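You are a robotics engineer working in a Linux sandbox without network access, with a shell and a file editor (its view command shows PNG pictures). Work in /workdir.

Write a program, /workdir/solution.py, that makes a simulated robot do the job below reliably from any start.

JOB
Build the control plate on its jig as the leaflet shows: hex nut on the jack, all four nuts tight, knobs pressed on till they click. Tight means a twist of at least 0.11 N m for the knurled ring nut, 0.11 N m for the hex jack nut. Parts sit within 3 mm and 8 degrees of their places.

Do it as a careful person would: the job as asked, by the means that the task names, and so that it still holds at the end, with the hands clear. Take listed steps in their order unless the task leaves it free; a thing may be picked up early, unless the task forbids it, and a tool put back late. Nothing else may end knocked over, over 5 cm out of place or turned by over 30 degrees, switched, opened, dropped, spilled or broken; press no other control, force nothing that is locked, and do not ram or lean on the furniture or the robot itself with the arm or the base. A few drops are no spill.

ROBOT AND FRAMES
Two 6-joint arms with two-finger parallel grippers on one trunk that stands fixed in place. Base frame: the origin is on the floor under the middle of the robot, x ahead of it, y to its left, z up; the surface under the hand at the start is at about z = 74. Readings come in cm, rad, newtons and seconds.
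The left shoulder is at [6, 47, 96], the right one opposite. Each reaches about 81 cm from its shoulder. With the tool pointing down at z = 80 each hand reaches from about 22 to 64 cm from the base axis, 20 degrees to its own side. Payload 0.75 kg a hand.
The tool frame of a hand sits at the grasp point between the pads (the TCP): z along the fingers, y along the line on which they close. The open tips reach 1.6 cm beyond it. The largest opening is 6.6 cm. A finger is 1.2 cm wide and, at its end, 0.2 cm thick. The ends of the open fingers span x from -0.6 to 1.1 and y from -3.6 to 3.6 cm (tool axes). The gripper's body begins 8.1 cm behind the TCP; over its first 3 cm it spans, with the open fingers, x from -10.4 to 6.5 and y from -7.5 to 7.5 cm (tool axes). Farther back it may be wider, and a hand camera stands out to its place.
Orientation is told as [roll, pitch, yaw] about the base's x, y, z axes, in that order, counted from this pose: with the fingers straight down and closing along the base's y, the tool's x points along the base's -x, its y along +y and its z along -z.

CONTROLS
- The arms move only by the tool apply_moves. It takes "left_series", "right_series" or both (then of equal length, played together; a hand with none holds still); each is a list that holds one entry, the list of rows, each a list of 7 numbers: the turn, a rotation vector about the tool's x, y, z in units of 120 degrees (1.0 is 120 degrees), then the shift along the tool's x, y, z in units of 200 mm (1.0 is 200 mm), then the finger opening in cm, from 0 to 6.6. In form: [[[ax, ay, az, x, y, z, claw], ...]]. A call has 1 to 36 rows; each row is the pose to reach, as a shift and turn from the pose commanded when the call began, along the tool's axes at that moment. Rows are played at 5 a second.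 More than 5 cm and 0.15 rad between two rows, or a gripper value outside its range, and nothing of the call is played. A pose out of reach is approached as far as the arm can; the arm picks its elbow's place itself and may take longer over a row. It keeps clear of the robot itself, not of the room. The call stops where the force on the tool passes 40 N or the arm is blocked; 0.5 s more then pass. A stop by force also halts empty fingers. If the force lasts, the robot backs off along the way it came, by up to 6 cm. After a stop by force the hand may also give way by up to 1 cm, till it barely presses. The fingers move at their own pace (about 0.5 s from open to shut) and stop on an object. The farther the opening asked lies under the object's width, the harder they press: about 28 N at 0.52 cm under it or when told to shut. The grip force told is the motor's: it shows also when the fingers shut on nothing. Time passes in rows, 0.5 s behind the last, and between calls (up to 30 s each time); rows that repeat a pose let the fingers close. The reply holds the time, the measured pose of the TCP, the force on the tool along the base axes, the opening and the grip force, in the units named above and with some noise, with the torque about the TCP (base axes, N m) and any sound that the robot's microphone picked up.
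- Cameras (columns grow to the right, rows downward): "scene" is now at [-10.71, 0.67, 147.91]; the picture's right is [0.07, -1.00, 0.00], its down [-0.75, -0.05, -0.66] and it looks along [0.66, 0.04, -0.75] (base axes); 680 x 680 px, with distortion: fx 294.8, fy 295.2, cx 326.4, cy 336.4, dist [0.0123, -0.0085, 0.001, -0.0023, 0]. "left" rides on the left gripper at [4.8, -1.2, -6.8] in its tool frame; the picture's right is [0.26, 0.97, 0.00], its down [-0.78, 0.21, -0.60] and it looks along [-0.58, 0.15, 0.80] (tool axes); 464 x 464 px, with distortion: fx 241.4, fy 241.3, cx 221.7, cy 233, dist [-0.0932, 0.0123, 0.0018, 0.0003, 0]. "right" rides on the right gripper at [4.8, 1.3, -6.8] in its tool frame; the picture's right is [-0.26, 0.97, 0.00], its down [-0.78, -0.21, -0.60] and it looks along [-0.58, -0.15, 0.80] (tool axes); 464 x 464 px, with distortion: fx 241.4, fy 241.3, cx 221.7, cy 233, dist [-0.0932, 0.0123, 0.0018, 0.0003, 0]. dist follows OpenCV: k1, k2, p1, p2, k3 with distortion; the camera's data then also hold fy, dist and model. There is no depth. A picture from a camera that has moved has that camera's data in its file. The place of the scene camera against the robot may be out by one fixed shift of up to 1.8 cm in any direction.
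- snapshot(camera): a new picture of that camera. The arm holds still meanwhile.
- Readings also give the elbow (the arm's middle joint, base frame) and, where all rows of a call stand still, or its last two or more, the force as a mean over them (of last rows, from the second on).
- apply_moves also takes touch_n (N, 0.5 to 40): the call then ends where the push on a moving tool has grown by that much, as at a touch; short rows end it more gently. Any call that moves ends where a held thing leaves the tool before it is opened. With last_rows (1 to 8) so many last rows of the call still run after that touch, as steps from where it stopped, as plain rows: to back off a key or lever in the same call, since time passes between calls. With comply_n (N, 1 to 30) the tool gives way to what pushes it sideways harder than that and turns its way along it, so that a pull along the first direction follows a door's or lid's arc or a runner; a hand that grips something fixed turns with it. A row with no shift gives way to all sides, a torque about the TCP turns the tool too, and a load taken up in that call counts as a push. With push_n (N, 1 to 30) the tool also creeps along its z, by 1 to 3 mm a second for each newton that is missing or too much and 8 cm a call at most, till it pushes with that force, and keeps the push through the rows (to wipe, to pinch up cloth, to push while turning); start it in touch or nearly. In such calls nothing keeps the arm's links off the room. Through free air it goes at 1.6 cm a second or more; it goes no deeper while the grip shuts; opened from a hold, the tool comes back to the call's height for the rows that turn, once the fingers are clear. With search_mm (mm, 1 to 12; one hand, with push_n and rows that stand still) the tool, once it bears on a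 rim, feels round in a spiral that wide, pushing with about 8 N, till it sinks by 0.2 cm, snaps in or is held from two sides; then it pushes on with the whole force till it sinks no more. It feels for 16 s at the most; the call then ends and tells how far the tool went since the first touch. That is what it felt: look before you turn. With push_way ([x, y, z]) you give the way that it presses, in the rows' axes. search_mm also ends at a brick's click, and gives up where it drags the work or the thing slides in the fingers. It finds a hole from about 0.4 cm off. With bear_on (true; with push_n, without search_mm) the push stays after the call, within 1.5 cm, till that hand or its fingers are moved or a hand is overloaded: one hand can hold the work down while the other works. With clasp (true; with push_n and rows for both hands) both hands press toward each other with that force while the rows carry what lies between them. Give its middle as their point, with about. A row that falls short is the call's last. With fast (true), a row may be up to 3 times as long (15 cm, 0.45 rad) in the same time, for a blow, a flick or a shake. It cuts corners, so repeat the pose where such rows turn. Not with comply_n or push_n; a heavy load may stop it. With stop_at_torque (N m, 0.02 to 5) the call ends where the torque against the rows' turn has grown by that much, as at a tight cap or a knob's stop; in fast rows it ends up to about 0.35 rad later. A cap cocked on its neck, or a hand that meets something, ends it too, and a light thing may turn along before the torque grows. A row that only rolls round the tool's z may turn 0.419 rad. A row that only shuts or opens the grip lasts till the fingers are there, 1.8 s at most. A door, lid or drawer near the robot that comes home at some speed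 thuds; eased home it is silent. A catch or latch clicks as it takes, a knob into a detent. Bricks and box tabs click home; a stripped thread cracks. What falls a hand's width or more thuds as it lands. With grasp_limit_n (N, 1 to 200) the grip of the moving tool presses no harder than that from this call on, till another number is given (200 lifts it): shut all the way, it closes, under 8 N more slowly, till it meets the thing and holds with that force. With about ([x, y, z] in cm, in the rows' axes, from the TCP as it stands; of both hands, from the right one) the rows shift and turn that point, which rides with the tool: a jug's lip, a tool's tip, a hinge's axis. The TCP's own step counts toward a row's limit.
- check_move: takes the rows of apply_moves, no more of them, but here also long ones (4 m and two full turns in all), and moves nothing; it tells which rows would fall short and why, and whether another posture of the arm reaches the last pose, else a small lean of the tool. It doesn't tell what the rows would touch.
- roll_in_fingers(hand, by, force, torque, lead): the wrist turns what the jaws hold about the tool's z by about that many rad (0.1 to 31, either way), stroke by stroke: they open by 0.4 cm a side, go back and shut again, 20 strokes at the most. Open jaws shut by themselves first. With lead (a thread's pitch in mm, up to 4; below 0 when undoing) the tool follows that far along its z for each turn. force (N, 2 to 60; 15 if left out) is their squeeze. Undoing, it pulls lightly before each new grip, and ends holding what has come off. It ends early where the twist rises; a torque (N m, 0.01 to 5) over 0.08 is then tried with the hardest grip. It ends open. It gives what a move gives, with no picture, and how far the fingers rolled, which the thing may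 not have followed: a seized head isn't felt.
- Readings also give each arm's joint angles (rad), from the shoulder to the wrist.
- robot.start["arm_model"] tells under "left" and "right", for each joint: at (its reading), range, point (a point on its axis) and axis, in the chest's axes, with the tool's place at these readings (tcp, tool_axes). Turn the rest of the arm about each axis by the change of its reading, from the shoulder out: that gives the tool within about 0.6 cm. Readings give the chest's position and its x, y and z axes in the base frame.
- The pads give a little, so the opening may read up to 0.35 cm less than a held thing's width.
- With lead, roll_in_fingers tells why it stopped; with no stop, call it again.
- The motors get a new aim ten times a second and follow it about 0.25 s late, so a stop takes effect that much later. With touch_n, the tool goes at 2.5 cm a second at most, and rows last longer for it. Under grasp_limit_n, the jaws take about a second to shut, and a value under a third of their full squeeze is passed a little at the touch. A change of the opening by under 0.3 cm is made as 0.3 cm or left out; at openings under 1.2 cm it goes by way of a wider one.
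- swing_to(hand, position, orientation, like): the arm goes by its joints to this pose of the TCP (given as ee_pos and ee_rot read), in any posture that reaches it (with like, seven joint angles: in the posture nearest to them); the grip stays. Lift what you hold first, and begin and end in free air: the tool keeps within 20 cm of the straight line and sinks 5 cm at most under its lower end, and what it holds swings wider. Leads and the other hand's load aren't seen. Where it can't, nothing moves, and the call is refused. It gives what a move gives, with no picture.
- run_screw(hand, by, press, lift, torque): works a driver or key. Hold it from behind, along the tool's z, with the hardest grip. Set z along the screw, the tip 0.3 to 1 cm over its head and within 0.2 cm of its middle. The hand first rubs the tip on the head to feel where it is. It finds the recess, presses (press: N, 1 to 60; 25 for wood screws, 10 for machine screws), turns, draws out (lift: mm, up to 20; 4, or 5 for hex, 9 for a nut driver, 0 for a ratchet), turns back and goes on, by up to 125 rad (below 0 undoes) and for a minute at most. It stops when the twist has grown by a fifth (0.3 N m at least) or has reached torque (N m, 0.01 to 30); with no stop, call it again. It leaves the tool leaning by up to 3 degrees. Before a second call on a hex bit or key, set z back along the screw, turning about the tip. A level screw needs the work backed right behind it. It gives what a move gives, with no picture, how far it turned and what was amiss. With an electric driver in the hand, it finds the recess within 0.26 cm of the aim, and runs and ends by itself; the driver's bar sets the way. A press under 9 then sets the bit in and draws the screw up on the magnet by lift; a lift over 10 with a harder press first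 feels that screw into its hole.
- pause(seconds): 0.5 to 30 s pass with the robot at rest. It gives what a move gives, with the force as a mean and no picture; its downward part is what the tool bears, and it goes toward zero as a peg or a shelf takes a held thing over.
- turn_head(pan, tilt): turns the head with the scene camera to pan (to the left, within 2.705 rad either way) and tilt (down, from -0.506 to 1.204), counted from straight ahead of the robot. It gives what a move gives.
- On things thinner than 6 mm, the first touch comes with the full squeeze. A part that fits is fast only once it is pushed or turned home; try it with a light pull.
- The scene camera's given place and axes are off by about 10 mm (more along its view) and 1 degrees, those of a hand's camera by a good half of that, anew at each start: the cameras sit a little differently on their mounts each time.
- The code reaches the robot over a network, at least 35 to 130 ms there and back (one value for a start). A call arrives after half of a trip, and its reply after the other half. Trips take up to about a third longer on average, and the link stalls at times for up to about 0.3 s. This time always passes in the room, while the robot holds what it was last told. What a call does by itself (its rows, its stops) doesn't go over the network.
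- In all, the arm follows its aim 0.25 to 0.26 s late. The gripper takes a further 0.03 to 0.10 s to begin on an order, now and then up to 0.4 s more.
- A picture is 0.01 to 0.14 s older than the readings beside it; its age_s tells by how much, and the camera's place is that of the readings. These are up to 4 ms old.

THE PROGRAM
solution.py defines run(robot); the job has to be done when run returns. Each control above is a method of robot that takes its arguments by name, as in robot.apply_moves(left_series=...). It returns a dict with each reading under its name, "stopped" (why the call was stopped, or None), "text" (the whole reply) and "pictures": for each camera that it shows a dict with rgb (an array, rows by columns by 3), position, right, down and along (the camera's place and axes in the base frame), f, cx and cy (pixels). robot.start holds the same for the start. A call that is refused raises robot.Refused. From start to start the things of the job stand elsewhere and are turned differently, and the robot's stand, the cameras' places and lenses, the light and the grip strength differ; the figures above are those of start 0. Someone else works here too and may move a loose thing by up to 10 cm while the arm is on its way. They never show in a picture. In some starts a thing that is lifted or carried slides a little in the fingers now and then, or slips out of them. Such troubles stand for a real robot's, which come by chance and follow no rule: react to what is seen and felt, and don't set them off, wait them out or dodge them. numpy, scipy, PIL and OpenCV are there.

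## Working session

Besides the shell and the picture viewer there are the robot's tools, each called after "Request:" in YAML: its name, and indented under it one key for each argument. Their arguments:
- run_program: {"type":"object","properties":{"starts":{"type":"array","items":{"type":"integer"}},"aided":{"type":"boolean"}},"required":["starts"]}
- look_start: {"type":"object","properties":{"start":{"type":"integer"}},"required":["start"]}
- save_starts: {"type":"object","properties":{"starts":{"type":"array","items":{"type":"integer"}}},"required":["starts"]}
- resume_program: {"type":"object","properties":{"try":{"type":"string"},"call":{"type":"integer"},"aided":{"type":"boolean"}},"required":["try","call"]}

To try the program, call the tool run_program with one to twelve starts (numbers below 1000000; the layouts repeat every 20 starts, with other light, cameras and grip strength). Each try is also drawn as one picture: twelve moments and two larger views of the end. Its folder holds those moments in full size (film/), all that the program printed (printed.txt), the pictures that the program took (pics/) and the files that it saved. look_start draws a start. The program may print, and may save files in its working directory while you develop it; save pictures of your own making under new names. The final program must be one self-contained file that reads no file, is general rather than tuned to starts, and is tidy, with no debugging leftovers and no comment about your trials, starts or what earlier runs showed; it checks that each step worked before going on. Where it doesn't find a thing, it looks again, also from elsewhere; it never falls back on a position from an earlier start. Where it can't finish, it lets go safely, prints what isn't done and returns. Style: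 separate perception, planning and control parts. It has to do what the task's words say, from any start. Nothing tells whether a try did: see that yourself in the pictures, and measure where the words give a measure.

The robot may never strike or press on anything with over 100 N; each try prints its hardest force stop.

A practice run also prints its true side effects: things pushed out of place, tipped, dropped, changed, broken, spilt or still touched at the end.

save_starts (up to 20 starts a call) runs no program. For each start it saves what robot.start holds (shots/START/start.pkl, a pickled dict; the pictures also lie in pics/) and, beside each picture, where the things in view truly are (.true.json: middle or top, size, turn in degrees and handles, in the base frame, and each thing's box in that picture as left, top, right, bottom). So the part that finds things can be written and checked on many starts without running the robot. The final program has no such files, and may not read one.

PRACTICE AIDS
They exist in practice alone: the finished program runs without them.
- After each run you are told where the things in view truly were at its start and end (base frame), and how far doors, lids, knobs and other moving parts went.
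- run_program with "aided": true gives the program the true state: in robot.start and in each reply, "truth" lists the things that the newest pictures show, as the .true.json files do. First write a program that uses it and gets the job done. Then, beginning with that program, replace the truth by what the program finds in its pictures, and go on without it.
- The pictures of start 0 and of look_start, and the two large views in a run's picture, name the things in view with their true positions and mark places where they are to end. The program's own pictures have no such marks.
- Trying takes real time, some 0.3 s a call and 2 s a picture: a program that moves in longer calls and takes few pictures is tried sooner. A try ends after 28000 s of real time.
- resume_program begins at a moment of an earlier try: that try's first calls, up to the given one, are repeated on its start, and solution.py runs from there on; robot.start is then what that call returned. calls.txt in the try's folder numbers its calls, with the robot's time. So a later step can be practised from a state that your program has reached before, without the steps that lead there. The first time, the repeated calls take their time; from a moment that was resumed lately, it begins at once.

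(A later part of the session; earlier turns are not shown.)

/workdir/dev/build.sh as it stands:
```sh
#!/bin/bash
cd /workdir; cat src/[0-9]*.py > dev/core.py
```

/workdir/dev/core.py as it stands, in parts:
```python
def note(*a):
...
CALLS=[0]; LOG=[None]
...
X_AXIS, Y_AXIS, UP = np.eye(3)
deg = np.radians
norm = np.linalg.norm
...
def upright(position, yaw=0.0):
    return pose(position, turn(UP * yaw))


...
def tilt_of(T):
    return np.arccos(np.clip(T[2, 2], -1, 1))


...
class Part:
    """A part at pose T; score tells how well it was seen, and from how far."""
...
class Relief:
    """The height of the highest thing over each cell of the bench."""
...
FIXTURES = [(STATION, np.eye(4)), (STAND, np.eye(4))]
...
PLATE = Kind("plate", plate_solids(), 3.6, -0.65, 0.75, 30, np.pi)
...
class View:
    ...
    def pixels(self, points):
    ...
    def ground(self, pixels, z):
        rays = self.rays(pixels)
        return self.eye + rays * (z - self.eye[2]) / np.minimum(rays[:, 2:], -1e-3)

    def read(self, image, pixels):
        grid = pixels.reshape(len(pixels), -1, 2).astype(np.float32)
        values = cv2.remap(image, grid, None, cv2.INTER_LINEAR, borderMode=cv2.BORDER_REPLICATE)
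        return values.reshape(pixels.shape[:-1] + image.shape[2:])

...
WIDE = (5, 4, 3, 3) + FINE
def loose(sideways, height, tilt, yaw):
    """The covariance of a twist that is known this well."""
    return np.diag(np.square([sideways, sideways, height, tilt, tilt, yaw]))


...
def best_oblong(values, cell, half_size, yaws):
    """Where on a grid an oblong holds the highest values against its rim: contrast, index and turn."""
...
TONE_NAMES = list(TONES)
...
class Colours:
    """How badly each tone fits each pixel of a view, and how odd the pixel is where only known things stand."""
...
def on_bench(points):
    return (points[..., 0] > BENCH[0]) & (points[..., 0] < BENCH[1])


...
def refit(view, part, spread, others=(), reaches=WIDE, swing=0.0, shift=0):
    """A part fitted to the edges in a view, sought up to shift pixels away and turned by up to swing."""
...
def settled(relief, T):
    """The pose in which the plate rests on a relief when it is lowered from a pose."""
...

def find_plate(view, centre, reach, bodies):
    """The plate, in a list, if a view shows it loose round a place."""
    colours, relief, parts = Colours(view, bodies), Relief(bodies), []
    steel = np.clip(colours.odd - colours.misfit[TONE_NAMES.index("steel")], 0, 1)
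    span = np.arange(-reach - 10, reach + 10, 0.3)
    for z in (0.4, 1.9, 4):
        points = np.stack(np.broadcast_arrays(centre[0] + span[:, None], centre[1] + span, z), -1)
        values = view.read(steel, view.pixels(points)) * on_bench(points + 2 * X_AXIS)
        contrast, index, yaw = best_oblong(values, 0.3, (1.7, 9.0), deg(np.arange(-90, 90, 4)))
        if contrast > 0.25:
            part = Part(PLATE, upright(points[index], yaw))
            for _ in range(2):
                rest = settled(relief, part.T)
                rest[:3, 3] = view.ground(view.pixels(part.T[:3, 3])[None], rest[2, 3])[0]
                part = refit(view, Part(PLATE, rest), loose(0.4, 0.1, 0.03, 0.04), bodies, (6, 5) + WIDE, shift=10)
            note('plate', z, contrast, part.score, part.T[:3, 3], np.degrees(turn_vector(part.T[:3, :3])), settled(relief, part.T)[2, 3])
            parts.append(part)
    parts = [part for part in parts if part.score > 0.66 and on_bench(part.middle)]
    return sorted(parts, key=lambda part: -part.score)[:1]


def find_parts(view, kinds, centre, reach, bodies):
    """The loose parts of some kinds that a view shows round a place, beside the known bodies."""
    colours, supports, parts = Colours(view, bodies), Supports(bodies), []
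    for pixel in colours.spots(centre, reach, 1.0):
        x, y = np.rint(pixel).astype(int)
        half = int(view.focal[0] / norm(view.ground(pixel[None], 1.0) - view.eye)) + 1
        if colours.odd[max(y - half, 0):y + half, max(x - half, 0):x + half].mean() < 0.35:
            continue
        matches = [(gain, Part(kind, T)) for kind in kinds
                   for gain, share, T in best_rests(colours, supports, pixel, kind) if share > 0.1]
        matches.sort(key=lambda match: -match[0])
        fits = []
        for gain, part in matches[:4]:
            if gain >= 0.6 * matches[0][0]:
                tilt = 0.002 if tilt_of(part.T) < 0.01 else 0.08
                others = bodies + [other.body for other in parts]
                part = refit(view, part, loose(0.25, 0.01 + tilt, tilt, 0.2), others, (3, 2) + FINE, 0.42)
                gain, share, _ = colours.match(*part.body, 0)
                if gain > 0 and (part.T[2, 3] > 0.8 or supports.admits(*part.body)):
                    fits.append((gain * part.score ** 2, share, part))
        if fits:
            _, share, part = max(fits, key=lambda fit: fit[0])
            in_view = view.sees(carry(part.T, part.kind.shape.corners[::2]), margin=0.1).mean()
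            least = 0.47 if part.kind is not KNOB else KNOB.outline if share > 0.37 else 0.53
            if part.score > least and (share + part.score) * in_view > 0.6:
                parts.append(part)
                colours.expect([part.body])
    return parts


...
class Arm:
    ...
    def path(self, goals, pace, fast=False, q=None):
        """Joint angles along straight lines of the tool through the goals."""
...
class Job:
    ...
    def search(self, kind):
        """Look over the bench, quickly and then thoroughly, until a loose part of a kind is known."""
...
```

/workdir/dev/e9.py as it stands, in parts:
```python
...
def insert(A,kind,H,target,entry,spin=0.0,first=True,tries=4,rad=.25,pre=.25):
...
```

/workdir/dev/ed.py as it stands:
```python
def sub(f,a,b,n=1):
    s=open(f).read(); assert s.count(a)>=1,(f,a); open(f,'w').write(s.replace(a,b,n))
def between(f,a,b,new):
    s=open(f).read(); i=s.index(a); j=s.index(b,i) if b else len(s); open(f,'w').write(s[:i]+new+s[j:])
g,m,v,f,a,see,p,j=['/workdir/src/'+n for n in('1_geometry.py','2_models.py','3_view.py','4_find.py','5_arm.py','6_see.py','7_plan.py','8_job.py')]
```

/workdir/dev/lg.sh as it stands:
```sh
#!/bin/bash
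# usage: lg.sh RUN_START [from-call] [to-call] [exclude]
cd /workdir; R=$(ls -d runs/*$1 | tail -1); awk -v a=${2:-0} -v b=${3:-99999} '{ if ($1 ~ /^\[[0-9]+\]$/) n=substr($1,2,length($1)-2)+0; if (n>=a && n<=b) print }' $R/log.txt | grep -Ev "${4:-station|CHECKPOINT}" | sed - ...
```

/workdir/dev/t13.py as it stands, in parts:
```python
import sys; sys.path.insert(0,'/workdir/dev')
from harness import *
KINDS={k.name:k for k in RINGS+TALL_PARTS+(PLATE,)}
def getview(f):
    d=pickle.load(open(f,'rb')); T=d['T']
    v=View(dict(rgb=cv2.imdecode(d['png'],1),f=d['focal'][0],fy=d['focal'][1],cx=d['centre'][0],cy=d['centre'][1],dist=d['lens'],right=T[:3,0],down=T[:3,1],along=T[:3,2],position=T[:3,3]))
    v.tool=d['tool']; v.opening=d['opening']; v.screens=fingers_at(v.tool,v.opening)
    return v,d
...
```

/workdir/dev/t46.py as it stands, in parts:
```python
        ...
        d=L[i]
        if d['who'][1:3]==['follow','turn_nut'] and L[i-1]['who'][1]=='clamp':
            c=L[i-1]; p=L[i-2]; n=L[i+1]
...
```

```bash
cd /workdir; sed -i "s/L\[i-1\]\['who'\]\[1\]=='clamp'/L[i-1]['who'][1] in ('clamp','bear_down')/" dev/t46.py; python3 dev/t46.py '04[89]'; W=220 bash dev/lg.sh 045_start183 175 400 station | cut -c1-220 | head -90; ls runs/045_start183/ | tr '\n' ' '; cat dev/mont.py dev/raw.py
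```

```text
sway 0 bend 0.42-0.5 n=  2 clamp  -0.00±0.00 max -0.00 stroke  -0.04±0.00 max -0.04 open  -0.07±0.11 max  0.04 lagS   1.88±0.13 max  2.00 end 5 model 13 [184]
sway 0 bend 0.5-0.65 n= 18 clamp  -0.03±0.03 max  0.00 stroke  -0.09±0.04 max  0.00 open  -0.06±0.06 max  0.11 lagS   0.80±2.09 max  6.98 end 2 model 14 [188]
sway 1 bend 0.42-0.5 n= 21 clamp  -0.03±0.02 max  0.01 stroke  -0.02±0.03 max  0.04 open  -0.18±0.14 max  0.09 lagS   0.83±2.81 max  7.07 end 3 model 13 [184]
-10 1  -0.04±0.00 max -0.04
-5 6   0.00±0.02 max  0.04
0 14  -0.02±0.03 max  0.04
5 2  -0.03±0.02 max -0.01
[177] sight jack -6.300 seated 1.000 4.151 0.628 [-0.015 -6.239 0.83 ] 1.253 -0.460
[177] sight pot -2.100 seated 0.952 4.367 0.670 [0.011 -2.115 1.84 ] 0.241 0.289
[177] TASK fetch plate 0 t 265.600 cpu 35 real 315
[179] sight pot -2.100 seated 0.938 6.286 0.733 [-0.015 -2.106 1.83 ] 0.324 -0.604
[179] sight jack -6.300 seated 0.859 4.813 0.647 [0.027 -6.254 0.761] 0.681 -0.959
[181] sight pot 6.300 seated 0.942 6.465 0.749 [-0.035 6.342 1.825] 0.534 0.145
[181] sight pot 2.100 seated 0.973 7.512 0.746 [-0.043 2.147 1.818] 0.242 -0.095
[181] sight pot -2.100 seated 0.980 10.743 0.748 [-0.021 -2.073 1.82 ] 0.433 -0.635
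[181] sight jack -6.300 seated 0.669 5.563 0.703 [-0.01 -6.313 0.767] 0.863 1.646
[181] plan plate 2.073 right [11.982 -0.014 1.726] 30.445 False True [0. 0. 3.4]
[183] plate 0.400 0.941 0.775 [11.988 -0.012 1.681] [0.076 -1.138 0.059] 1.700
[183] plate 1.900 0.938 0.774 [11.987 -0.012 1.683] [0.071 -1.116 0.056] 1.700
[183] plate 4 0.802 0.775 [11.987 -0.012 1.684] [0.056 -1.122 0.044] 1.700
[183] found [11.981 -0.014 0. ] [('plate', [12.0, -0.0, 1.7], 0, 1, 0.77)]
[183] plan plate 2.011 right [11.987 -0.012 1.684] 25.541 False True [0. 0. 3.4]
[185] seen plate 0.810 [0.01 0.03 0.021 -0.002 0. -0. ]
[189] glide 3 [0.017 0.107 -0.051]
[190] grip [0.017 0.107 -0.051] 3.490 27.100 [11.896 -6.184 1.176]
[191] held plate 0.884 0.884 [-0.051 0.028 0.041 -0.003 0.026 -0.016]
[193] TEXT right stopped in row 8 (right hand): the held thing left the tool; the commanded pose is now the measured one ["right joints allow a turn about the tool's z of: [1.047, -5.061]", 'stopped in row 8 (right hand)
[193] TROUBLE the arm was stopped
[199] plate 0.400 0.841 0.320 [9.385 -1.1 1.063] [-0.503 30.67 -0.721] 0.121
[199] plate 1.900 0.761 0.859 [9.025 -1.197 0.31 ] [-0.284 -9.155 -0.241] 1.101
[199] plate 4 0.646 0.313 [9.289 -1.073 1.323] [0.426 31.979 0.152] 0.995
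[199] found [6.32 -6.233 0. ] [('plate', [9.0, -1.2, 0.3], 0, 9, 0.86)]
[199] TASK fetch plate 0 t 297.800 cpu 39 real 347
[201] sight pot -2.100 seated 0.942 6.487 0.739 [-0.022 -2.105 1.824] 0.508 -0.467
[201] sight jack -6.300 seated 0.796 4.904 0.628 [0.044 -6.247 0.765] 1.161 -1.228
[203] sight pot 6.300 seated 0.935 6.252 0.731 [-0.025 6.299 1.862] 0.223 0.034
[203] sight pot 2.100 seated 0.974 7.119 0.747 [-0.006 2.156 1.819] 0.804 -0.188
[203] sight pot -2.100 seated 0.979 10.384 0.740 [0.003 -2.082 1.832] 0.435 -0.640
[203] sight jack -6.300 seated 0.558 4.215 0.675 [-0.005 -6.307 0.777] 0.449 1.293
[203] plan plate inf left [9.025 -1.197 0.31 ] 9.159 False True [0. 0. 3.4]
[205] plate 0.400 0.935 0.275 [9.363 -1.031 1.185] [-1.035 31.472 -1.187] 0.121
[205] plate 1.900 0.866 0.518 [8.536 -1.18 1.518] [4.74 2.567 1.832] 1.326
[205] plate 4 0.722 0.513 [8.584 -2.065 1.415] [0.312 2.164 0.038] 1.239
[205] found [9.009 -1.196 0. ] []
[209] plate 0.400 0.938 0.263 [7.942 -1.364 1.195] [-0.199 35.376 0.159] 1.438
[209] plate 1.900 0.893 0.277 [7.909 -1.345 1.241] [0.613 37.032 0.772] 1.438
[209] plate 4 0.782 0.267 [7.904 -1.347 1.272] [0.178 36.123 0.341] 1.438
[209] found [12. 0. 0.] []
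[211] plate 0.400 0.691 0.518 [11.071 0.332 1.766] [5.003 14.905 6.048] 1.627
[211] plate 1.900 0.645 0.390 [12.656 -1.291 1.364] [2.881 -36.944 1.154] 1.700
[211] plate 4 0.566 0.281 [9.943 -1.05 1.609] [7.795 12.268 -4.759] 1.135
[211] found [-9. 22. 0.] []
[213] plate 0.400 0.710 0.295 [8.57 3.713 1.257] [1.278 25.938 0.58 ] 1.170
[213] plate 1.900 0.687 0.412 [8.862 -0.362 1.171] [2.185 25.15 4.186] 1.165
[213] plate 4 0.599 0.333 [8.828 -0.369 1.218] [1.649 31.147 5.14 ] 1.165
[213] found [9. 24. 0.] []
[215] plate 0.400 0.942 0.470 [8.576 -0.765 1.239] [3.735 20.387 1.695] 1.234
[215] plate 1.900 0.906 0.443 [8.55 -0.767 1.247] [3.74 21.911 1.738] 1.268
[215] plate 4 0.803 0.308 [7.987 -1.217 1.418] [-2.797 42.457 -1.557] 1.417
[215] found [12. 8. 0.] []
[217] plate 0.400 0.785 0.637 [8.573 -0.872 1.416] [1.061 -39.672 0.317] 1.170
[217] plate 1.900 0.742 0.672 [7.988 -0.771 1.557] [4.469 -0.415 3.678] 1.511
[217] plate 4 0.674 0.676 [7.984 -0.766 1.565] [4.403 -0.558 3.627] 1.511
[217] found [-9. 6. 0.] [('plate', [8.0, -0.8, 1.6], 4, 4, 0.68)]
[217] plan plate 1.192 left [7.984 -0.766 1.565] 20.628 False True [0. 0. 3.4]
[219] plate 0.400 0.881 0.317 [9.39 -1.221 0.951] [0.02 26.484 0.012] 0.995
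[219] plate 1.900 0.815 0.646 [9.106 -1.158 0.347] [-1.304 -22.49 -0.265] 1.044
[219] plate 4 0.684 0.238 [7.789 -1.486 1.271] [0.325 31.639 0.644] 1.435
[219] found [7.983 -0.774 0. ] []
[221] plate 0.400 0.939 0.273 [7.939 -1.339 1.185] [0.136 34.876 0.373] 1.438
[221] plate 1.900 0.893 0.276 [7.869 -1.306 1.36 ] [0.424 37.227 0.524] 1.438
[221] plate 4 0.785 0.268 [7.905 -1.342 1.275] [0.204 35.426 0.404] 1.438
[221] found [12. 0. 0.] []
[223] plate 0.400 0.734 0.566 [10.916 0.236 1.734] [4.302 20.516 5.663] 1.526
[223] plate 1.900 0.687 0.428 [12.683 -1.472 1.375] [-0.292 -37.234 -0.006] 1.700
[223] plate 4 0.607 0.290 [9.888 -1.514 1.609] [7.929 12.056 -4.917] 1.121
[223] found [-9. 22. 0.] []
[225] plate 0.400 0.705 0.305 [8.566 3.724 1.259] [1.198 26.002 0.442] 1.170
[225] plate 1.900 0.696 0.436 [8.825 -0.36 1.182] [2.275 23.713 3.627] 1.165
[225] plate 4 0.606 0.246 [8.418 2.923 1.21 ] [0.809 33.018 0.073] 1.268
[225] found [9. 24. 0.] []
[227] plate 0.400 0.943 0.448 [8.551 -0.773 1.241] [3.501 20.923 1.625] 1.268
[227] plate 1.900 0.907 0.432 [8.529 -0.772 1.251] [3.483 22.122 1.639] 1.268
[227] plate 4 0.801 0.755 [8.74 -0.755 1.347] [4.346 2.096 1.192] 1.239
[227] found [12. 8. 0.] [('plate', [8.7, -0.8, 1.3], 1, 5, 0.76)]
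[227] plan plate 1.940 left [8.74 -0.755 1.347] 15.747 False True [0. 0. 3.4]
[229] plate 0.400 0.935 0.203 [8.053 -0.433 1.139] [1.096 31.573 1.292] 1.511
[229] plate 1.900 0.875 0.220 [7.948 -1.789 1.204] [-0.291 35.302 -0.85 ] 1.387
[229] plate 4 0.748 0.264 [9.318 -0.954 1.266] [1.94 31.099 1.944] 0.995
[229] found [8.744 -0.762 0. ] []
[231] plate 0.400 0.940 0.274 [7.924 -1.285 1.157] [1.466 35.311 0.974] 1.438
[231] plate 1.900 0.891 0.263 [7.855 -1.346 1.349] [0.564 37.506 0.453] 1.438
[231] plate 4 0.789 0.261 [7.889 -1.377 1.268] [0.359 35.521 0.315] 1.438
[231] found [12. 0. 0.] []
[233] plate 0.400 0.740 0.515 [11.061 0.325 1.769] [5.094 14.602 6.063] 1.620
[233] plate 1.900 0.693 0.314 [12.718 -1.132 1.272] [-1.56 -35.405 -0.352] 1.700
[233] plate 4 0.615 0.579 [10.976 -0.048 1.641] [2.311 19.719 2.47 ] 1.536
calls.txt ck0061.pkl ck0088.pkl ck0114.pkl ck0143.pkl ck0177.pkl ck0199.pkl ck0267.pkl ck0333.pkl ck0375.pkl ck0414.pkl ck0463.pkl ck0503.pkl film film.png log.txt o0024_found.jpg o0026_found.jpg o0028_found.jpg o0030_found.jpg o0032_found.jpg o0055_found.jpg o0057_found.jpg o0059_found.jpg o0061_found.jpg o0065_found.jpg o0067_seen.jpg o0072_held.jpg o0075_held.jpg o0088_sight.jpg o0090_found.jpg o0092_seen.jpg o0099_held.jpg o0103_held.jpg o0114_sight.jpg o0116_found.jpg o0118_seen.jpg o0123_held.jpg o0126_held.jpg o0143_sight.jpg o0147_found.jpg o0149_seen.jpg o0155_held.jpg o0158_held.jpg o0160_held.jpg o0177_sight.jpg o0179_sight.jpg o0181_sight.jpg o0183_found.jpg o0185_seen.jpg o0191_held.jpg o0199_found.jpg o0201_sight.jpg o0203_sight.jpg o0205_found.jpg o0209_found.jpg o0211_found.jpg o0213_found.jpg o0215_found.jpg o0217_found.jpg o0219_found.jpg o0221_found.jpg o0223_found.jpg o0225_found.jpg o0227_found.jpg o0229_found.jpg o0231_found.jpg o0233_found.jpg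 o0235_found.jpg o0237_found.jpg o0239_found.jpg o0241_found.jpg o0262_found.jpg o0264_found.jpg o0267_found.jpg o0269_sight.jpg o0271_sight.jpg o0275_found.jpg o0279_found.jpg o0281_found.jpg o0283_found.jpg o0285_found.jpg o0287_found.jpg o0289_found.jpg o0291_found.jpg o0293_found.jpg o0295_found.jpg o0297_found.jpg o0299_found.jpg o0301_found.jpg o0303_found.jpg o0305_found.jpg o0307_found.jpg o0328_found.jpg o0330_found.jpg o0333_found.jpg o0335_sight.jpg o0337_sight.jpg o0339_found.jpg o0341_found.jpg o0343_found.jpg o0345_found.jpg o0347_found.jpg o0349_found.jpg o0351_found.jpg o0353_found.jpg o0370_found.jpg o0372_found.jpg o0375_found.jpg o0377_sight.jpg o0379_sight.jpg o0381_found.jpg o0385_found.jpg o0387_found.jpg o0389_found.jpg o0391_found.jpg o0393_found.jpg o0395_found.jpg o0409_found.jpg o0411_found.jpg o0414_found.jpg o0416_sight.jpg o0418_sight.jpg o0422_found.jpg o0424_found.jpg o0426_found.jpg o0428_found.jpg o0430_found.jpg o0432_found.jpg o0434_found.jpg o0436_found.jpg o0438_found.jpg o0440_found.jpg o0442_found.jpg o0444_found.jpg o0446_found.jpg o0448_found.jpg o0450_found.jpg o0452_found.jpg o0454_sight.jpg o0456_sight.jpg o0461_sight.jpg o0463_sight.jpg o0465_sight.jpg o0467_sight.jpg o0471_found.jpg o0475_found.jpg o0477_found.jpg o0479_found.jpg o0481_found.jpg o0483_found.jpg o0485_found.jpg o0498_found.jpg o0500_found.jpg o0503_found.jpg o0505_sight.jpg o0507_sight.jpg o0511_found.jpg o0513_found.jpg o0515_found.jpg o0517_found.jpg o0519_found.jpg o0521_found.jpg o0523_found.jpg o0525_found.jpg o0540_found.jpg o0542_found.jpg pics printed.txt solution.py trace.pkl v0024_found.pkl v0026_found.pkl v0028_found.pkl v0030_found.pkl v0032_found.pkl v0055_found.pkl v0057_found.pkl v0059_found.pkl v0061_found.pkl v0065_found.pkl v0067_seen.pkl v0072_held.pkl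 v0075_held.pkl v0088_sight.pkl v0090_found.pkl v0092_seen.pkl v0099_held.pkl v0103_held.pkl v0114_sight.pkl v0116_found.pkl v0118_seen.pkl v0123_held.pkl v0126_held.pkl v0143_sight.pkl v0147_found.pkl v0149_seen.pkl v0155_held.pkl v0158_held.pkl v0160_held.pkl v0177_sight.pkl v0179_sight.pkl v0181_sight.pkl v0183_found.pkl v0185_seen.pkl v0191_held.pkl v0199_found.pkl v0201_sight.pkl v0203_sight.pkl v0205_found.pkl v0209_found.pkl v0211_found.pkl v0213_found.pkl v0215_found.pkl v0217_found.pkl v0219_found.pkl v0221_found.pkl v0223_found.pkl v0225_found.pkl v0227_found.pkl v0229_found.pkl v0231_found.pkl v0233_found.pkl v0235_found.pkl v0237_found.pkl v0239_found.pkl v0241_found.pkl v0262_found.pkl v0264_found.pkl v0267_found.pkl v0269_sight.pkl v0271_sight.pkl v0275_found.pkl v0279_found.pkl v0281_found.pkl v0283_found.pkl v0285_found.pkl v0287_found.pkl v0289_found.pkl v0291_found.pkl v0293_found.pkl v0295_found.pkl v0297_found.pkl v0299_found.pkl v0301_found.pkl v0303_found.pkl v0305_found.pkl v0307_found.pkl v0328_found.pkl v0330_found.pkl v0333_found.pkl v0335_sight.pkl v0337_sight.pkl v0339_found.pkl v0341_found.pkl v0343_found.pkl v0345_found.pkl v0347_found.pkl v0349_found.pkl v0351_found.pkl v0353_found.pkl v0370_found.pkl v0372_found.pkl v0375_found.pkl v0377_sight.pkl v0379_sight.pkl v0381_found.pkl v0385_found.pkl v0387_found.pkl v0389_found.pkl v0391_found.pkl v0393_found.pkl v0395_found.pkl v0409_found.pkl v0411_found.pkl v0414_found.pkl v0416_sight.pkl v0418_sight.pkl v0422_found.pkl v0424_found.pkl v0426_found.pkl v0428_found.pkl v0430_found.pkl v0432_found.pkl v0434_found.pkl v0436_found.pkl v0438_found.pkl v0440_found.pkl v0442_found.pkl v0444_found.pkl v0446_found.pkl v0448_found.pkl v0450_found.pkl v0452_found.pkl v0454_sight.pkl v0456_sight.pkl v0461_sight.pkl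 v0463_sight.pkl v0465_sight.pkl v0467_sight.pkl v0471_found.pkl v0475_found.pkl v0477_found.pkl v0479_found.pkl v0481_found.pkl v0483_found.pkl v0485_found.pkl v0498_found.pkl v0500_found.pkl v0503_found.pkl v0505_sight.pkl v0507_sight.pkl v0511_found.pkl v0513_found.pkl v0515_found.pkl v0517_found.pkl v0519_found.pkl v0521_found.pkl v0523_found.pkl v0525_found.pkl v0540_found.pkl v0542_found.pkl import sys, cv2, numpy as np
def mont(ims, cols):
    h=max(i.shape[0] for i in ims); w=max(i.shape[1] for i in ims)
    rows=(len(ims)+cols-1)//cols
    o=np.zeros((rows*h,cols*w,3),np.uint8)
    for k,i in enumerate(ims):
        o[k//cols*h:k//cols*h+i.shape[0],k%cols*w:k%cols*w+i.shape[1]]=i
    return o
if __name__=='__main__':
    out=sys.argv[1]; cols=int(sys.argv[2]); sc=float(sys.argv[3])
    ims=[]
    for f in sys.argv[4:]:
        i=cv2.imread(f); i=cv2.resize(i,None,fx=sc,fy=sc,interpolation=cv2.INTER_CUBIC if sc>1 else cv2.INTER_AREA)
        cv2.putText(i,f.split('/')[-1][:-4],(4,14),0,0.5,(0,255,255),1)
        ims.append(i)
    cv2.imwrite(out,mont(ims,cols))
import pickle,cv2,numpy as np,glob,sys
R=sorted(glob.glob(f'/workdir/runs/*{sys.argv[1]}'))[-1]; cols=int(sys.argv[2]); sc=float(sys.argv[3]); ims=[]
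for n in sys.argv[4:]:
    p=sorted(glob.glob(f'{R}/v{int(n):04d}_*.pkl'))[0]
    d=pickle.load(open(p,'rb')); im=cv2.imdecode(d['png'],1)[:,:,::-1].copy(); im=cv2.resize(im,None,fx=sc,fy=sc)
    cv2.putText(im,p.split('/')[-1][1:-4],(4,20),0,.6,(0,255,255),2); ims.append(im)
while len(ims)%cols: ims.append(ims[0]*0)
cv2.imwrite('/workdir/v/m.png',np.vstack([np.hstack(ims[i:i+cols]) for i in range(0,len(ims),cols)]))
```

```bash
cd /workdir; python3 dev/raw.py 045_start183 3 1 199 205 209 215 217 219; cat src/3_view.py; sed -n 1,186p src/1_geometry.py | grep -n "^def \|^class \|    def "; ls dev/t*.py | tail -50 | tr '\n' ' '; grep -l "find_plate" dev/*.py
```

```text
# ============================================================ perception: fitting shapes to a picture

class View:
    """One picture with its camera."""

    def __init__(self, picture):
        self.rgb = picture["rgb"]
        self.focal = np.array([picture["f"], picture.get("fy", picture["f"])])
        self.centre = np.array([picture["cx"], picture["cy"]])
        self.lens = np.array(picture.get("dist", np.zeros(5)), float)
        axes = np.c_[picture["right"], picture["down"], picture["along"]]
        self.told = pose(picture["position"], Rotation.from_matrix(axes).as_matrix())
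        self.T = self.told.copy()
        self.size = np.array(self.rgb.shape[1::-1])
        self.placed = False             # whether the station has confirmed the camera's pose
        self.screens = []               # (shape, pose) of what may stand in front of anything
        self.soft = cv2.GaussianBlur(self.rgb.astype(np.float32), (0, 0), 0.7)
        self.image = self.soft @ np.float32([[0.33, 1, 0], [0.34, -1, 0.8], [0.33, 0, -0.8]])
        light = self.image[..., 0]
        self.light = cv2.GaussianBlur(light, (0, 0), 2) + 0.25 * np.percentile(light, 70)
        self.slopes = [cv2.Sobel(self.image, -1, *d) / 8 / self.light[..., None] for d in ((1, 0), (0, 1))]

    @property
    def eye(self):
        return self.T[:3, 3]

    def pixels(self, points):
        local = (points - self.eye) @ self.T[:3, :3]
        p = local[..., :2] / np.maximum(local[..., 2:], 0.1)
        r2 = np.minimum((p * p).sum(-1, keepdims=True), 6)
        k1, k2, p1, p2, k3 = self.lens
        bent = p * (1 + r2 * (k1 + r2 * (k2 + r2 * k3)))
        bent += 2 * p[..., :1] * p[..., 1:] * [p1, p2] + (r2 + 2 * p * p) * [p2, p1]
        return bent * self.focal + self.centre

    def rays(self, pixels):
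        seen = (np.asarray(pixels, float) - self.centre) / self.focal
        p = cv2.undistortPointsIter(seen.reshape(-1, 1, 2), np.eye(3), self.lens, None, None, (3, 30, 1e-7))[:, 0]
        return unit(np.c_[p, np.ones(len(p))] @ self.T[:3, :3].T)

    def ground(self, pixels, z):
        rays = self.rays(pixels)
        return self.eye + rays * (z - self.eye[2]) / np.minimum(rays[:, 2:], -1e-3)

    def read(self, image, pixels):
        grid = pixels.reshape(len(pixels), -1, 2).astype(np.float32)
        values = cv2.remap(image, grid, None, cv2.INTER_LINEAR, borderMode=cv2.BORDER_REPLICATE)
        return values.reshape(pixels.shape[:-1] + image.shape[2:])

    def sees(self, points, others=(), margin=0.06):
        """Which points lie in the picture with nothing in front of them."""
        pixels = self.pixels(points)
        free = ((pixels > 4) & (pixels < self.size - 5)).all(1)
        for group, slack in ((self.screens, margin), (others, -0.004)):
            for shape, T in group:
                if free.any():
                    back = inverse(T)
                    free[free] = ~shape.hides(carry(back, self.eye), carry(back, points[free]), slack)
        return free

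    def visible(self, shape, T, others=()):
        index = shape.shows(carry(inverse(T), self.eye))
        return index[self.sees(carry(T, shape.points[index]), others)]

    def trace(self, shape, T, index):
        """Place, pixel, normal in the picture and weight of the given edge samples."""
        points = carry(T, shape.points[index])
        pixels = self.pixels(points)
        run = (self.pixels(points + 0.1 * shape.spans[index] @ T[:3, :3].T) - pixels) * 10
        return points, pixels, unit(run[:, ::-1] * [-1, 1]), np.minimum(norm(run, axis=1) / 2.5, 1)

    def crispness(self, pixels, normals):
        """How clearly an edge runs across the normals at these pixels, from -1 to 1."""
        gx, gy = (self.read(slope, pixels) for slope in self.slopes)
        nx, ny = normals[..., :1], normals[..., 1:]
        across, along = norm(gx * nx + gy * ny, axis=-1), norm(gy * nx - gx * ny, axis=-1)
        return (across - along) / (across + along + 0.05)

    def nearest_edges(self, pixels, normals, reach):
        """Offset along each normal to the most likely edge, and the trust in it from 0 to 1."""
        span = max(2, np.ceil(2 * reach)) + 1
        t = np.arange(-span, span + 0.01, 0.5)
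        line = pixels[:, None] + t[:, None] * normals[:, None]
        side = (normals[:, ::-1] * [-1, 1])[:, None]
        profile = sum(self.read(self.image, line + k * side) for k in (-1, 0, 1)) / 3
        slope = norm(profile[:, 2:] - profile[:, :-2], axis=2)
        before, here, after = slope[:, :-2], slope[:, 1:-1], slope[:, 2:]
        peak = (here > before) & (here >= after)
        offset = t[2:-2] + peak * 0.25 * (before - after) / np.minimum(before - 2 * here + after, -1e-6)
        contrast = (here / self.read(self.light, pixels)[:, None]) ** 2
        trust = peak * contrast / (contrast + 0.04 ** 2) * np.exp(-0.5 * (offset / reach) ** 2)
        best = np.arange(len(pixels)), trust.argmax(1)
        return offset[best], trust[best]

    def leverage(self, points, normals, pivot):
        """Pixels moved along the normals for each unit of a twist about pivot."""
        here = self.pixels(points)
        rate = np.stack([((self.pixels(points + 1e-3 * e) - here) * normals).sum(1) for e in np.eye(3)], 1) * 1e3
        return np.c_[rate, np.cross(points - pivot, rate)]


class Fit:
    """A fitted pose T, the share of its outline found, how much outline that is, and what it tells."""

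    def __init__(self, T, score=0.0, amount=0.0, information=np.zeros((6, 6))):
        self.T, self.score, self.amount, self.information = T, score, amount, information


FINE = (2, 1.5, 1, 0.8, 0.8)
WIDE = (5, 4, 3, 3) + FINE


def loose(sideways, height, tilt, yaw):
    """The covariance of a twist that is known this well."""
    return np.diag(np.square([sideways, sideways, height, tilt, tilt, yaw]))


def fit_shape(views, shape, expected, spread, pivot, others=(), reaches=FINE, start=None, keep=None):
    """Fit the edges of a shape; spread is the covariance of a twist of its expected pose about pivot."""
    T = expected if start is None else start
    prior = np.linalg.inv(spread)
    step = untwist(T @ inverse(expected), pivot)
    for k, reach in enumerate(reaches):
        if k % 3 == 0:
            shown = [(view, view.visible(shape, T, others)) for view in views]
            shown = [(view, index if keep is None else index[keep[index]]) for view, index in shown]
        rows = []
        for view, index in shown:
            if len(index) >= 6:
                points, pixels, normals, weight = view.trace(shape, T, index)
                rows.append((view.leverage(points, normals, pivot + step[:3]), weight,
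                             *view.nearest_edges(pixels, normals, reach)))
        if not rows:
            return Fit(T)
        J, weight, offset, trust = map(np.concatenate, zip(*rows))
        weighted = J.T * trust * weight / (0.5 + reach / 2) ** 2
        information = weighted @ J
        step = step + np.linalg.solve(information + prior, weighted @ offset - prior @ step)
        T = twist(step, pivot) @ expected
    return Fit(T, trust @ weight / weight.sum(), weight.sum(), information)


def best_shift(view, pixels, normals, weight, radius, step=1.5):
    """The shift in the picture that lays a traced outline best on edges, and how well."""
    thinned = np.diff(np.floor(np.r_[0, np.cumsum(weight)] * min(1, 250 / weight.sum()))) > 0
    if thinned.sum() < 5:
        return np.zeros(2), 0.0
    grid = np.arange(-np.ceil(radius / step), np.ceil(radius / step) + 1) * step
    shifts = np.stack(np.meshgrid(grid, grid), -1).reshape(-1, 2)
    scores = view.crispness(pixels[thinned, None] + shifts, normals[thinned, None]).mean(0)
    return shifts[scores.argmax()], scores.max()


def swing_onto(view, shape, T, radius, rolls=(0,), others=()):
    """Swing a shape about the eye until its outline lies on edges."""
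    index = view.visible(shape, T, others)
    if len(index) < 6:
        return T
    middle = carry(T, shape.points[index].mean(0))
    sight = unit(middle - view.eye)
    rolled = [twist(np.r_[0, 0, 0, sight * roll], view.eye) @ T for roll in rolls]
    tries = [best_shift(view, *view.trace(shape, R, index)[1:], radius) for R in rolled]
    best = int(np.argmax([score for _, score in tries]))
    ray = view.rays(view.pixels(middle) + tries[best][0])[0]
    return twist(np.r_[0, 0, 0, np.cross(sight, ray)], view.eye) @ rolled[best]

15:class Trouble(Exception):
21:def turn(vector):
25:def turn_vector(R):
29:def pose(position=(0, 0, 0), R=None):
37:def upright(position, yaw=0.0):
41:def inverse(T):
45:def carry(T, points):
49:def twist(step, pivot):
55:def untwist(T, pivot):
59:def shifted(T, shift):
63:def unit(v):
67:def wrap(angle, period=2 * np.pi):
71:def yaw_of(T):
75:def tilt_of(T):
79:def circle(radius, x=0.0, y=0.0, sides=24):
86:def rectangle(x0, x1, y0, y1):
90:def level(outline, z):
94:def fill(size, points):
100:class Solid:
103:    def __init__(self, corners, tone=None, step=0.25, rims=()):
127:    def shows(self, eye):
132:    def entry(self, eye, points, margin=0.0):
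145:    def distance(self, points):
149:def prism(outline, z0, z1, tone=None, holes=(), step=0.25, through=False):
154:def lathe(profile, tone, step=0.15):
158:class Shape:
161:    def __init__(self, solids):
169:    def entries(self, eye, points, margin=0.0):
172:    def hides(self, eye, points, margin=0.0):
180:    def shows(self, eye):
184:    def distance(self, points):
dev/t1.py dev/t10.py dev/t11.py dev/t12.py dev/t13.py dev/t14.py dev/t2.py dev/t20.py dev/t21.py dev/t22.py dev/t23.py dev/t24.py dev/t25.py dev/t26.py dev/t27.py dev/t28.py dev/t29.py dev/t3.py dev/t30.py dev/t31.py dev/t32.py dev/t33.py dev/t4.py dev/t40.py dev/t41.py dev/t45.py dev/t46.py dev/t47.py dev/t48.py dev/t49.py dev/t5.py dev/t6.py dev/t7.py dev/t8.py dev/t9.py dev/tr.py dev/core.py
dev/t23.py
dev/t24.py
```

View /workdir/v/m.png

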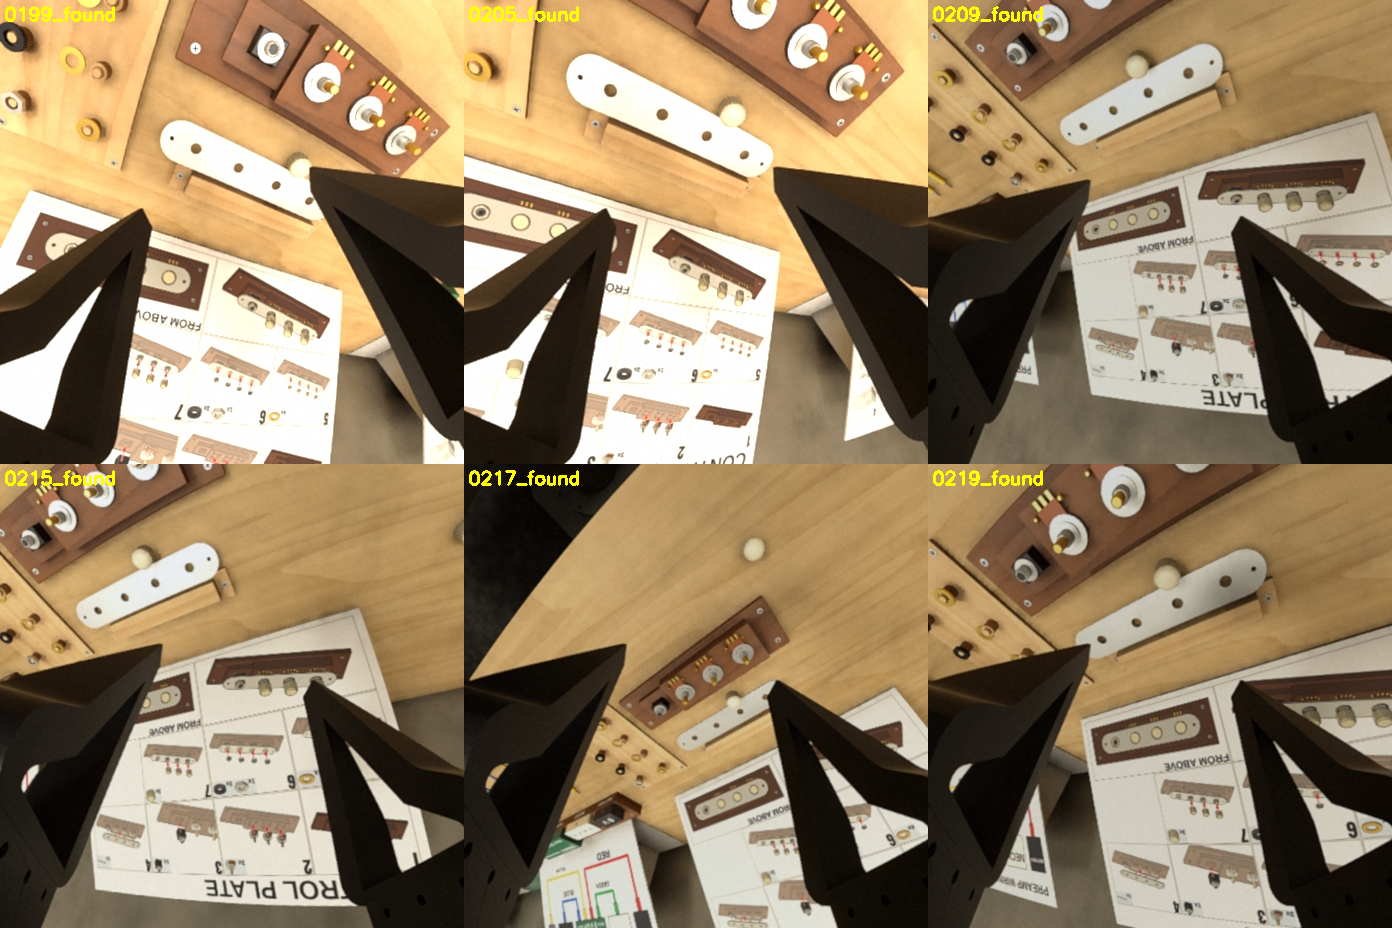

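```bash
cd /workdir; cat dev/t23.py dev/t24.py; grep -l "plate has left\|TROUBLE" runs/0[34]*/log.txt | while read f; do n=$(grep -c "^\[[0-9]*\] plate " $f); [ $n -gt 9 ] && echo $f $n; done; ls runs/045_start183/film | head -30
```

```text
from t13 import *
import core
def test(f,centre):
    v,d=getview(f)
    bodies=FIXTURES+[(KINDS[n].shape,T) for n,T in d['bodies']+d['loose'] if n!='plate']
    c=v.ground(v.pixels(carry(v.tool,TIP+UP*30))[None],0)[0]
    t=time.process_time(); print(f[-30:],v.eye.round(1))
    P=find_plate(v,np.array(centre),14,bodies); print('   ->',[(p.T[:3,3].round(2),round(p.score,2)) for p in P],round(time.process_time()-t,2))
    return v,P
fs=sorted(glob.glob('/workdir/runs/032_start120/v*_found.pkl'))
ims=[]
for f in fs[:8]+[f for f in fs if 186<int(f[-14:-10])<232]:
    v,P=test(f,(8,0,0))
    if len(ims)<12 and int(f[-14:-10])>186: ims.append(overlay(v,[(PLATE.shape,p.T,(0,255,0)) for p in P],1))
while len(ims)%4: ims.append(ims[0]*0)
cv2.imwrite('/tmp/m.png',np.vstack([np.hstack(ims[i:i+4]) for i in range(0,min(len(ims),8),4)]))
from t13 import *
import main
job=load(sorted(glob.glob('/workdir/runs/032_start120/ck*.pkl'))[-1])
fs=[f for f in sorted(glob.glob('/workdir/runs/032_start120/v*_found.pkl')) if 186<int(f[-14:-10])<232]
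v,d=getview(fs[0])
job.bench.loose=[p for p in job.bench.loose if p.kind is not PLATE]
P=find_plate(v,np.array([8,0,0]),14,FIXTURES+job.bench.bodies())
print(P[0].T.round(2))
H=job.hands
for T in [P[0].T,upright((-8,0,0),0),upright((-8,5,0),1.0),upright((7,0,0),0.1),upright((-8,10,0),1.57),upright((5,18,0),1.57),pose(PLATE_STAND)]:
    part=Part(PLATE,T)
    plan=plan_carry(H.arms,H.obstacles(),part,ALL[4].pose(3.4)) if False else plan_carry(H.arms,H.obstacles(),part,main.ALL[4].pose(3.4))
    tool=T@plan.grasp
    print(T[:3,3].round(1),plan.cost,plan.arm.side,plan.touch,carry(plan.grasp,TIP).round(2),np.degrees(np.arccos(-tool[2,2])).round(1),tool[2,1].round(2))
runs/034_start130/log.txt 12
runs/035_start144/log.txt 42
runs/035_start162/log.txt 12
runs/045_start183/log.txt 300
runs/045_start190/log.txt 12
00_0s.png
01_43s.png
02_77s.png
03_119s.png
04_171s.png
05_238s.png
06_295s.png
07_411s.png
08_575s.png
09_748s.png
10_831s.png
11_958s.png
```

```bash
cd /workdir; cat dev/t13.py | head -30; cat > /tmp/e2.py <<'E'
import sys; sys.path.insert(0,'/workdir/dev')
from ed import *
between(f,'def find_plate(','def find_parts(','''def find_plate(view, centre, reach, bodies):
    """The plate, in a list, if a view shows it loose round a place."""
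    colours, parts = Colours(view, bodies), []
    reliefs = Relief(), Relief(FIXTURES), Relief(bodies)        # it may have pushed loose things aside
    steel = np.clip(colours.odd - colours.misfit[TONE_NAMES.index("steel")], 0, 1)
    span = np.arange(-reach - 10, reach + 10, 0.3)
    for z in (0.4, 1.9, 4):
        points = np.stack(np.broadcast_arrays(centre[0] + span[:, None], centre[1] + span, z), -1)
        values = view.read(steel, view.pixels(points)) * on_bench(points + 2 * X_AXIS)
        contrast, index, yaw = best_oblong(values, 0.3, (1.7, 9.0), deg(np.arange(-90, 90, 4)))
        for relief in reliefs * int(contrast > 0.25):
            part = Part(PLATE, upright(points[index], yaw))
            for _ in range(2):
                rest = settled(relief, part.T)
                rest[:3, 3] = view.ground(view.pixels(part.T[:3, 3])[None], rest[2, 3])[0]
                part = refit(view, Part(PLATE, rest), loose(0.4, 0.15, 0.06, 0.04), bodies, (6, 5) + WIDE, shift=10)
            parts.append(part)
    note('plate', [(p.T[:3, 3].round(1).tolist(), round(np.degrees(tilt_of(p.T))), round(float(p.score), 2)) for p in sorted(parts, key=lambda p: -p.score)[:4]])
    parts = [part for part in parts if part.score > 0.66 and on_bench(part.middle)]
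    return sorted(parts, key=lambda part: -part.score)[:1]


''')
E
python3 /tmp/e2.py; bash dev/build.sh; cat > dev/t50.py <<'E'
from t13 import *
import sys,re
R=sorted(glob.glob('/workdir/runs/*'+sys.argv[1]))[-1]
log=open(R+'/log.txt').read()
ns=sorted({int(n) for n in re.findall(r'^\[(\d+)\] plate ',log,re.M)})
a,b=map(int,sys.argv[2:4])
for n in ns:
    if not a<=n<=b: continue
    v,d=getview(f'{R}/v{n:04d}_found.pkl')
    c=np.array(re.search(rf'^\[{n}\] found \[([^\]]*)\]',log,re.M).group(1).split(),float)
    bodies=FIXTURES+[(KINDS[k].shape,T) for k,T in d['bodies']+d['loose'] if k!='plate']
    core.CALLS[0]=n; t=time.process_time()
    find_plate(v,c,15,bodies); print('      was',[(T[:3,3].round(1).tolist()) for k,T in d['parts']],'dist',norm(v.eye-[9,0,0]).round(),'t',round(time.process_time()-t,1))
E
cd dev; python3 t50.py 045_start183 0 270
```

```text
import sys; sys.path.insert(0,'/workdir/dev')
from harness import *
KINDS={k.name:k for k in RINGS+TALL_PARTS+(PLATE,)}
def getview(f):
    d=pickle.load(open(f,'rb')); T=d['T']
    v=View(dict(rgb=cv2.imdecode(d['png'],1),f=d['focal'][0],fy=d['focal'][1],cx=d['centre'][0],cy=d['centre'][1],dist=d['lens'],right=T[:3,0],down=T[:3,1],along=T[:3,2],position=T[:3,3]))
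    v.tool=d['tool']; v.opening=d['opening']; v.screens=fingers_at(v.tool,v.opening)
    return v,d
SEAT={'pot':POT_FLOOR,'jack':JACK_FLOOR,'plate':PLATE_SEAT,'washer':WASHER_SEAT}
def nominal(n,T):
    y=0 if n=='plate' else min(POST_Y,key=lambda y:abs(y-T[1,3]))
    return Part(KINDS[n],upright((0,y,SEAT.get(n,T[2,3])),yaw_of(T) if n=='hex nut' else 0))
if __name__=='__main__':
  for s in sys.argv[1:]:
    print('==',s)
    for f in sorted(glob.glob(f'/workdir/runs/031_start{s}/v*_put.pkl')):
        v,d=getview(f); parts=[nominal(*b) for b in d['bodies']]
        n,T=d['parts'][0]
        if abs(T[0,3])>1: continue
        parts.append(nominal(n,T)); t=time.process_time()
        C=Colours(v,[]); out=[]
        for p in parts:
            sh,ar=C.vouch(p,FIXTURES+[o.body for o in parts if o is not p])
            out.append(f'{p.kind.name[:2]}{int(sh*100):3d}/{ar:.1f}')
        print(f[-12:-8],' '.join(out))
  print(time.process_time()-t)
[24] plate [([12.0, -0.0, 1.7], 1, 0.74), ([12.0, -0.0, 1.7], 1, 0.74), ([12.0, -0.0, 1.7], 1, 0.74), ([12.0, -0.0, 1.7], 1, 0.74)]
      was [[12.0, -0.0, 1.7]] dist 22.0 t 1.3
[183] plate [([12.0, -0.0, 1.7], 1, 0.77), ([12.0, -0.0, 1.7], 1, 0.77), ([12.0, -0.0, 1.7], 1, 0.77), ([12.0, -0.0, 1.7], 1, 0.77)]
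      was [[12.0, -0.0, 1.7]] dist 21.0 t 1.6
[199] plate [([9.0, -1.2, 0.3], 11, 0.88), ([9.0, -1.2, 0.3], 11, 0.87), ([9.0, -1.2, 0.3], 11, 0.87), ([9.0, -1.2, 0.3], 11, 0.87)]
      was [[9.0, -1.2, 0.3]] dist 24.0 t 1.6
[205] plate [([9.0, -1.2, 0.3], 11, 0.88), ([9.0, -1.2, 0.3], 11, 0.88), ([9.0, -1.2, 0.3], 11, 0.88), ([9.0, -1.2, 0.3], 10, 0.88)]
      was [] dist 22.0 t 1.6
[209] plate [([9.0, -1.2, 0.3], 10, 0.91), ([9.0, -1.2, 0.3], 10, 0.91), ([9.0, -1.2, 0.3], 10, 0.91), ([9.0, -1.2, 0.3], 10, 0.91)]
      was [] dist 27.0 t 1.6
[211] plate [([9.2, -1.3, 0.1], 8, 0.82), ([9.3, -1.4, 0.1], 8, 0.82), ([9.2, -1.3, 0.1], 8, 0.82), ([9.3, -1.4, 0.0], 7, 0.82)]
      was [] dist 43.0 t 1.2
[213] plate [([9.0, -1.1, 0.3], 7, 0.86), ([9.0, -1.1, 0.3], 7, 0.86), ([9.0, -1.1, 0.3], 7, 0.86), ([9.0, -1.2, 0.2], 6, 0.85)]
      was [] dist 38.0 t 1.0
[215] plate [([9.0, -1.1, 0.4], 9, 0.9), ([9.0, -1.1, 0.4], 9, 0.9), ([9.0, -1.1, 0.4], 9, 0.9), ([9.0, -1.2, 0.3], 8, 0.89)]
      was [] dist 30.0 t 1.4
[217] plate [([9.2, -1.2, 0.1], 8, 0.83), ([9.2, -1.2, 0.1], 8, 0.83), ([9.2, -1.2, 0.1], 8, 0.82), ([9.2, -1.2, 0.1], 8, 0.82)]
      was [[8.0, -0.8, 1.6]] dist 37.0 t 1.4
[219] plate [([9.1, -1.2, 0.3], 9, 0.88), ([9.1, -1.2, 0.3], 9, 0.88), ([9.1, -1.2, 0.3], 9, 0.88), ([9.1, -1.2, 0.3], 9, 0.88)]
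      was [] dist 23.0 t 1.1
[221] plate [([9.0, -1.1, 0.3], 10, 0.91), ([9.0, -1.1, 0.3], 10, 0.91), ([9.0, -1.1, 0.3], 10, 0.91), ([9.0, -1.1, 0.3], 9, 0.91)]
      was [] dist 27.0 t 1.1
[223] plate [([9.3, -1.4, 0.1], 8, 0.82), ([9.3, -1.4, 0.1], 8, 0.82), ([9.3, -1.4, 0.1], 8, 0.82), ([9.3, -1.4, 0.0], 7, 0.82)]
      was [] dist 44.0 t 1.1
[225] plate [([9.0, -1.1, 0.3], 7, 0.86), ([9.0, -1.1, 0.3], 7, 0.86), ([9.0, -1.1, 0.3], 7, 0.86), ([9.0, -1.2, 0.2], 6, 0.85)]
      was [] dist 37.0 t 1.1
[227] plate [([9.0, -1.1, 0.4], 9, 0.89), ([9.0, -1.1, 0.4], 9, 0.89), ([9.0, -1.1, 0.4], 9, 0.89), ([9.0, -1.2, 0.3], 9, 0.88)]
      was [[8.7, -0.8, 1.3]] dist 30.0 t 1.2
[229] plate [([9.1, -1.2, 0.3], 10, 0.9), ([9.1, -1.2, 0.3], 9, 0.9), ([9.1, -1.2, 0.3], 10, 0.9), ([9.1, -1.2, 0.3], 10, 0.9)]
      was [] dist 22.0 t 1.1
[231] plate [([9.0, -1.2, 0.3], 10, 0.91), ([9.0, -1.2, 0.3], 10, 0.91), ([9.0, -1.2, 0.3], 10, 0.91), ([9.0, -1.2, 0.3], 10, 0.91)]
      was [] dist 27.0 t 1.1
[233] plate [([9.3, -1.4, 0.1], 8, 0.81), ([9.2, -1.4, 0.1], 7, 0.81), ([9.2, -1.3, 0.1], 7, 0.81), ([9.3, -1.4, 0.0], 7, 0.81)]
      was [] dist 44.0 t 1.1
[235] plate [([9.0, -1.2, 0.3], 7, 0.86), ([9.0, -1.2, 0.3], 7, 0.86), ([9.0, -1.2, 0.3], 7, 0.86), ([9.0, -1.2, 0.2], 6, 0.85)]
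      was [] dist 38.0 t 1.1
[237] plate [([9.0, -1.1, 0.3], 9, 0.89), ([9.0, -1.1, 0.3], 9, 0.89), ([9.0, -1.1, 0.4], 9, 0.89), ([9.0, -1.1, 0.3], 8, 0.89)]
      was [] dist 30.0 t 1.1
[239] plate [([9.2, -1.2, 0.2], 8, 0.83), ([9.2, -1.2, 0.2], 8, 0.82), ([9.2, -1.2, 0.2], 8, 0.82), ([9.3, -1.3, 0.1], 8, 0.82)]
      was [[8.0, -0.8, 1.6]] dist 37.0 t 1.1
[241] plate [([9.0, -1.1, 0.3], 9, 0.89), ([9.0, -1.1, 0.3], 9, 0.89), ([9.0, -1.1, 0.3], 9, 0.89), ([9.0, -1.1, 0.3], 8, 0.89)]
      was [[9.0, -1.1, 0.3]] dist 22.0 t 1.4
[262] plate [([9.0, -0.8, 0.3], 9, 0.89), ([9.0, -0.8, 0.3], 9, 0.89), ([9.0, -0.8, 0.3], 9, 0.89), ([9.0, -0.8, 0.3], 9, 0.89)]
      was [] dist 24.0 t 1.1
[264] plate [([9.0, -0.8, 0.3], 10, 0.91), ([9.0, -0.8, 0.3], 10, 0.91), ([9.0, -0.8, 0.3], 10, 0.91), ([9.0, -0.8, 0.3], 10, 0.9)]
      was [] dist 22.0 t 1.1
[267] plate [([9.0, -0.7, 0.3], 8, 0.88), ([9.0, -0.7, 0.3], 8, 0.88), ([9.0, -0.7, 0.3], 8, 0.88), ([9.0, -0.7, 0.3], 7, 0.88)]
      was [[9.0, -0.7, 0.6]] dist 23.0 t 1.2
```

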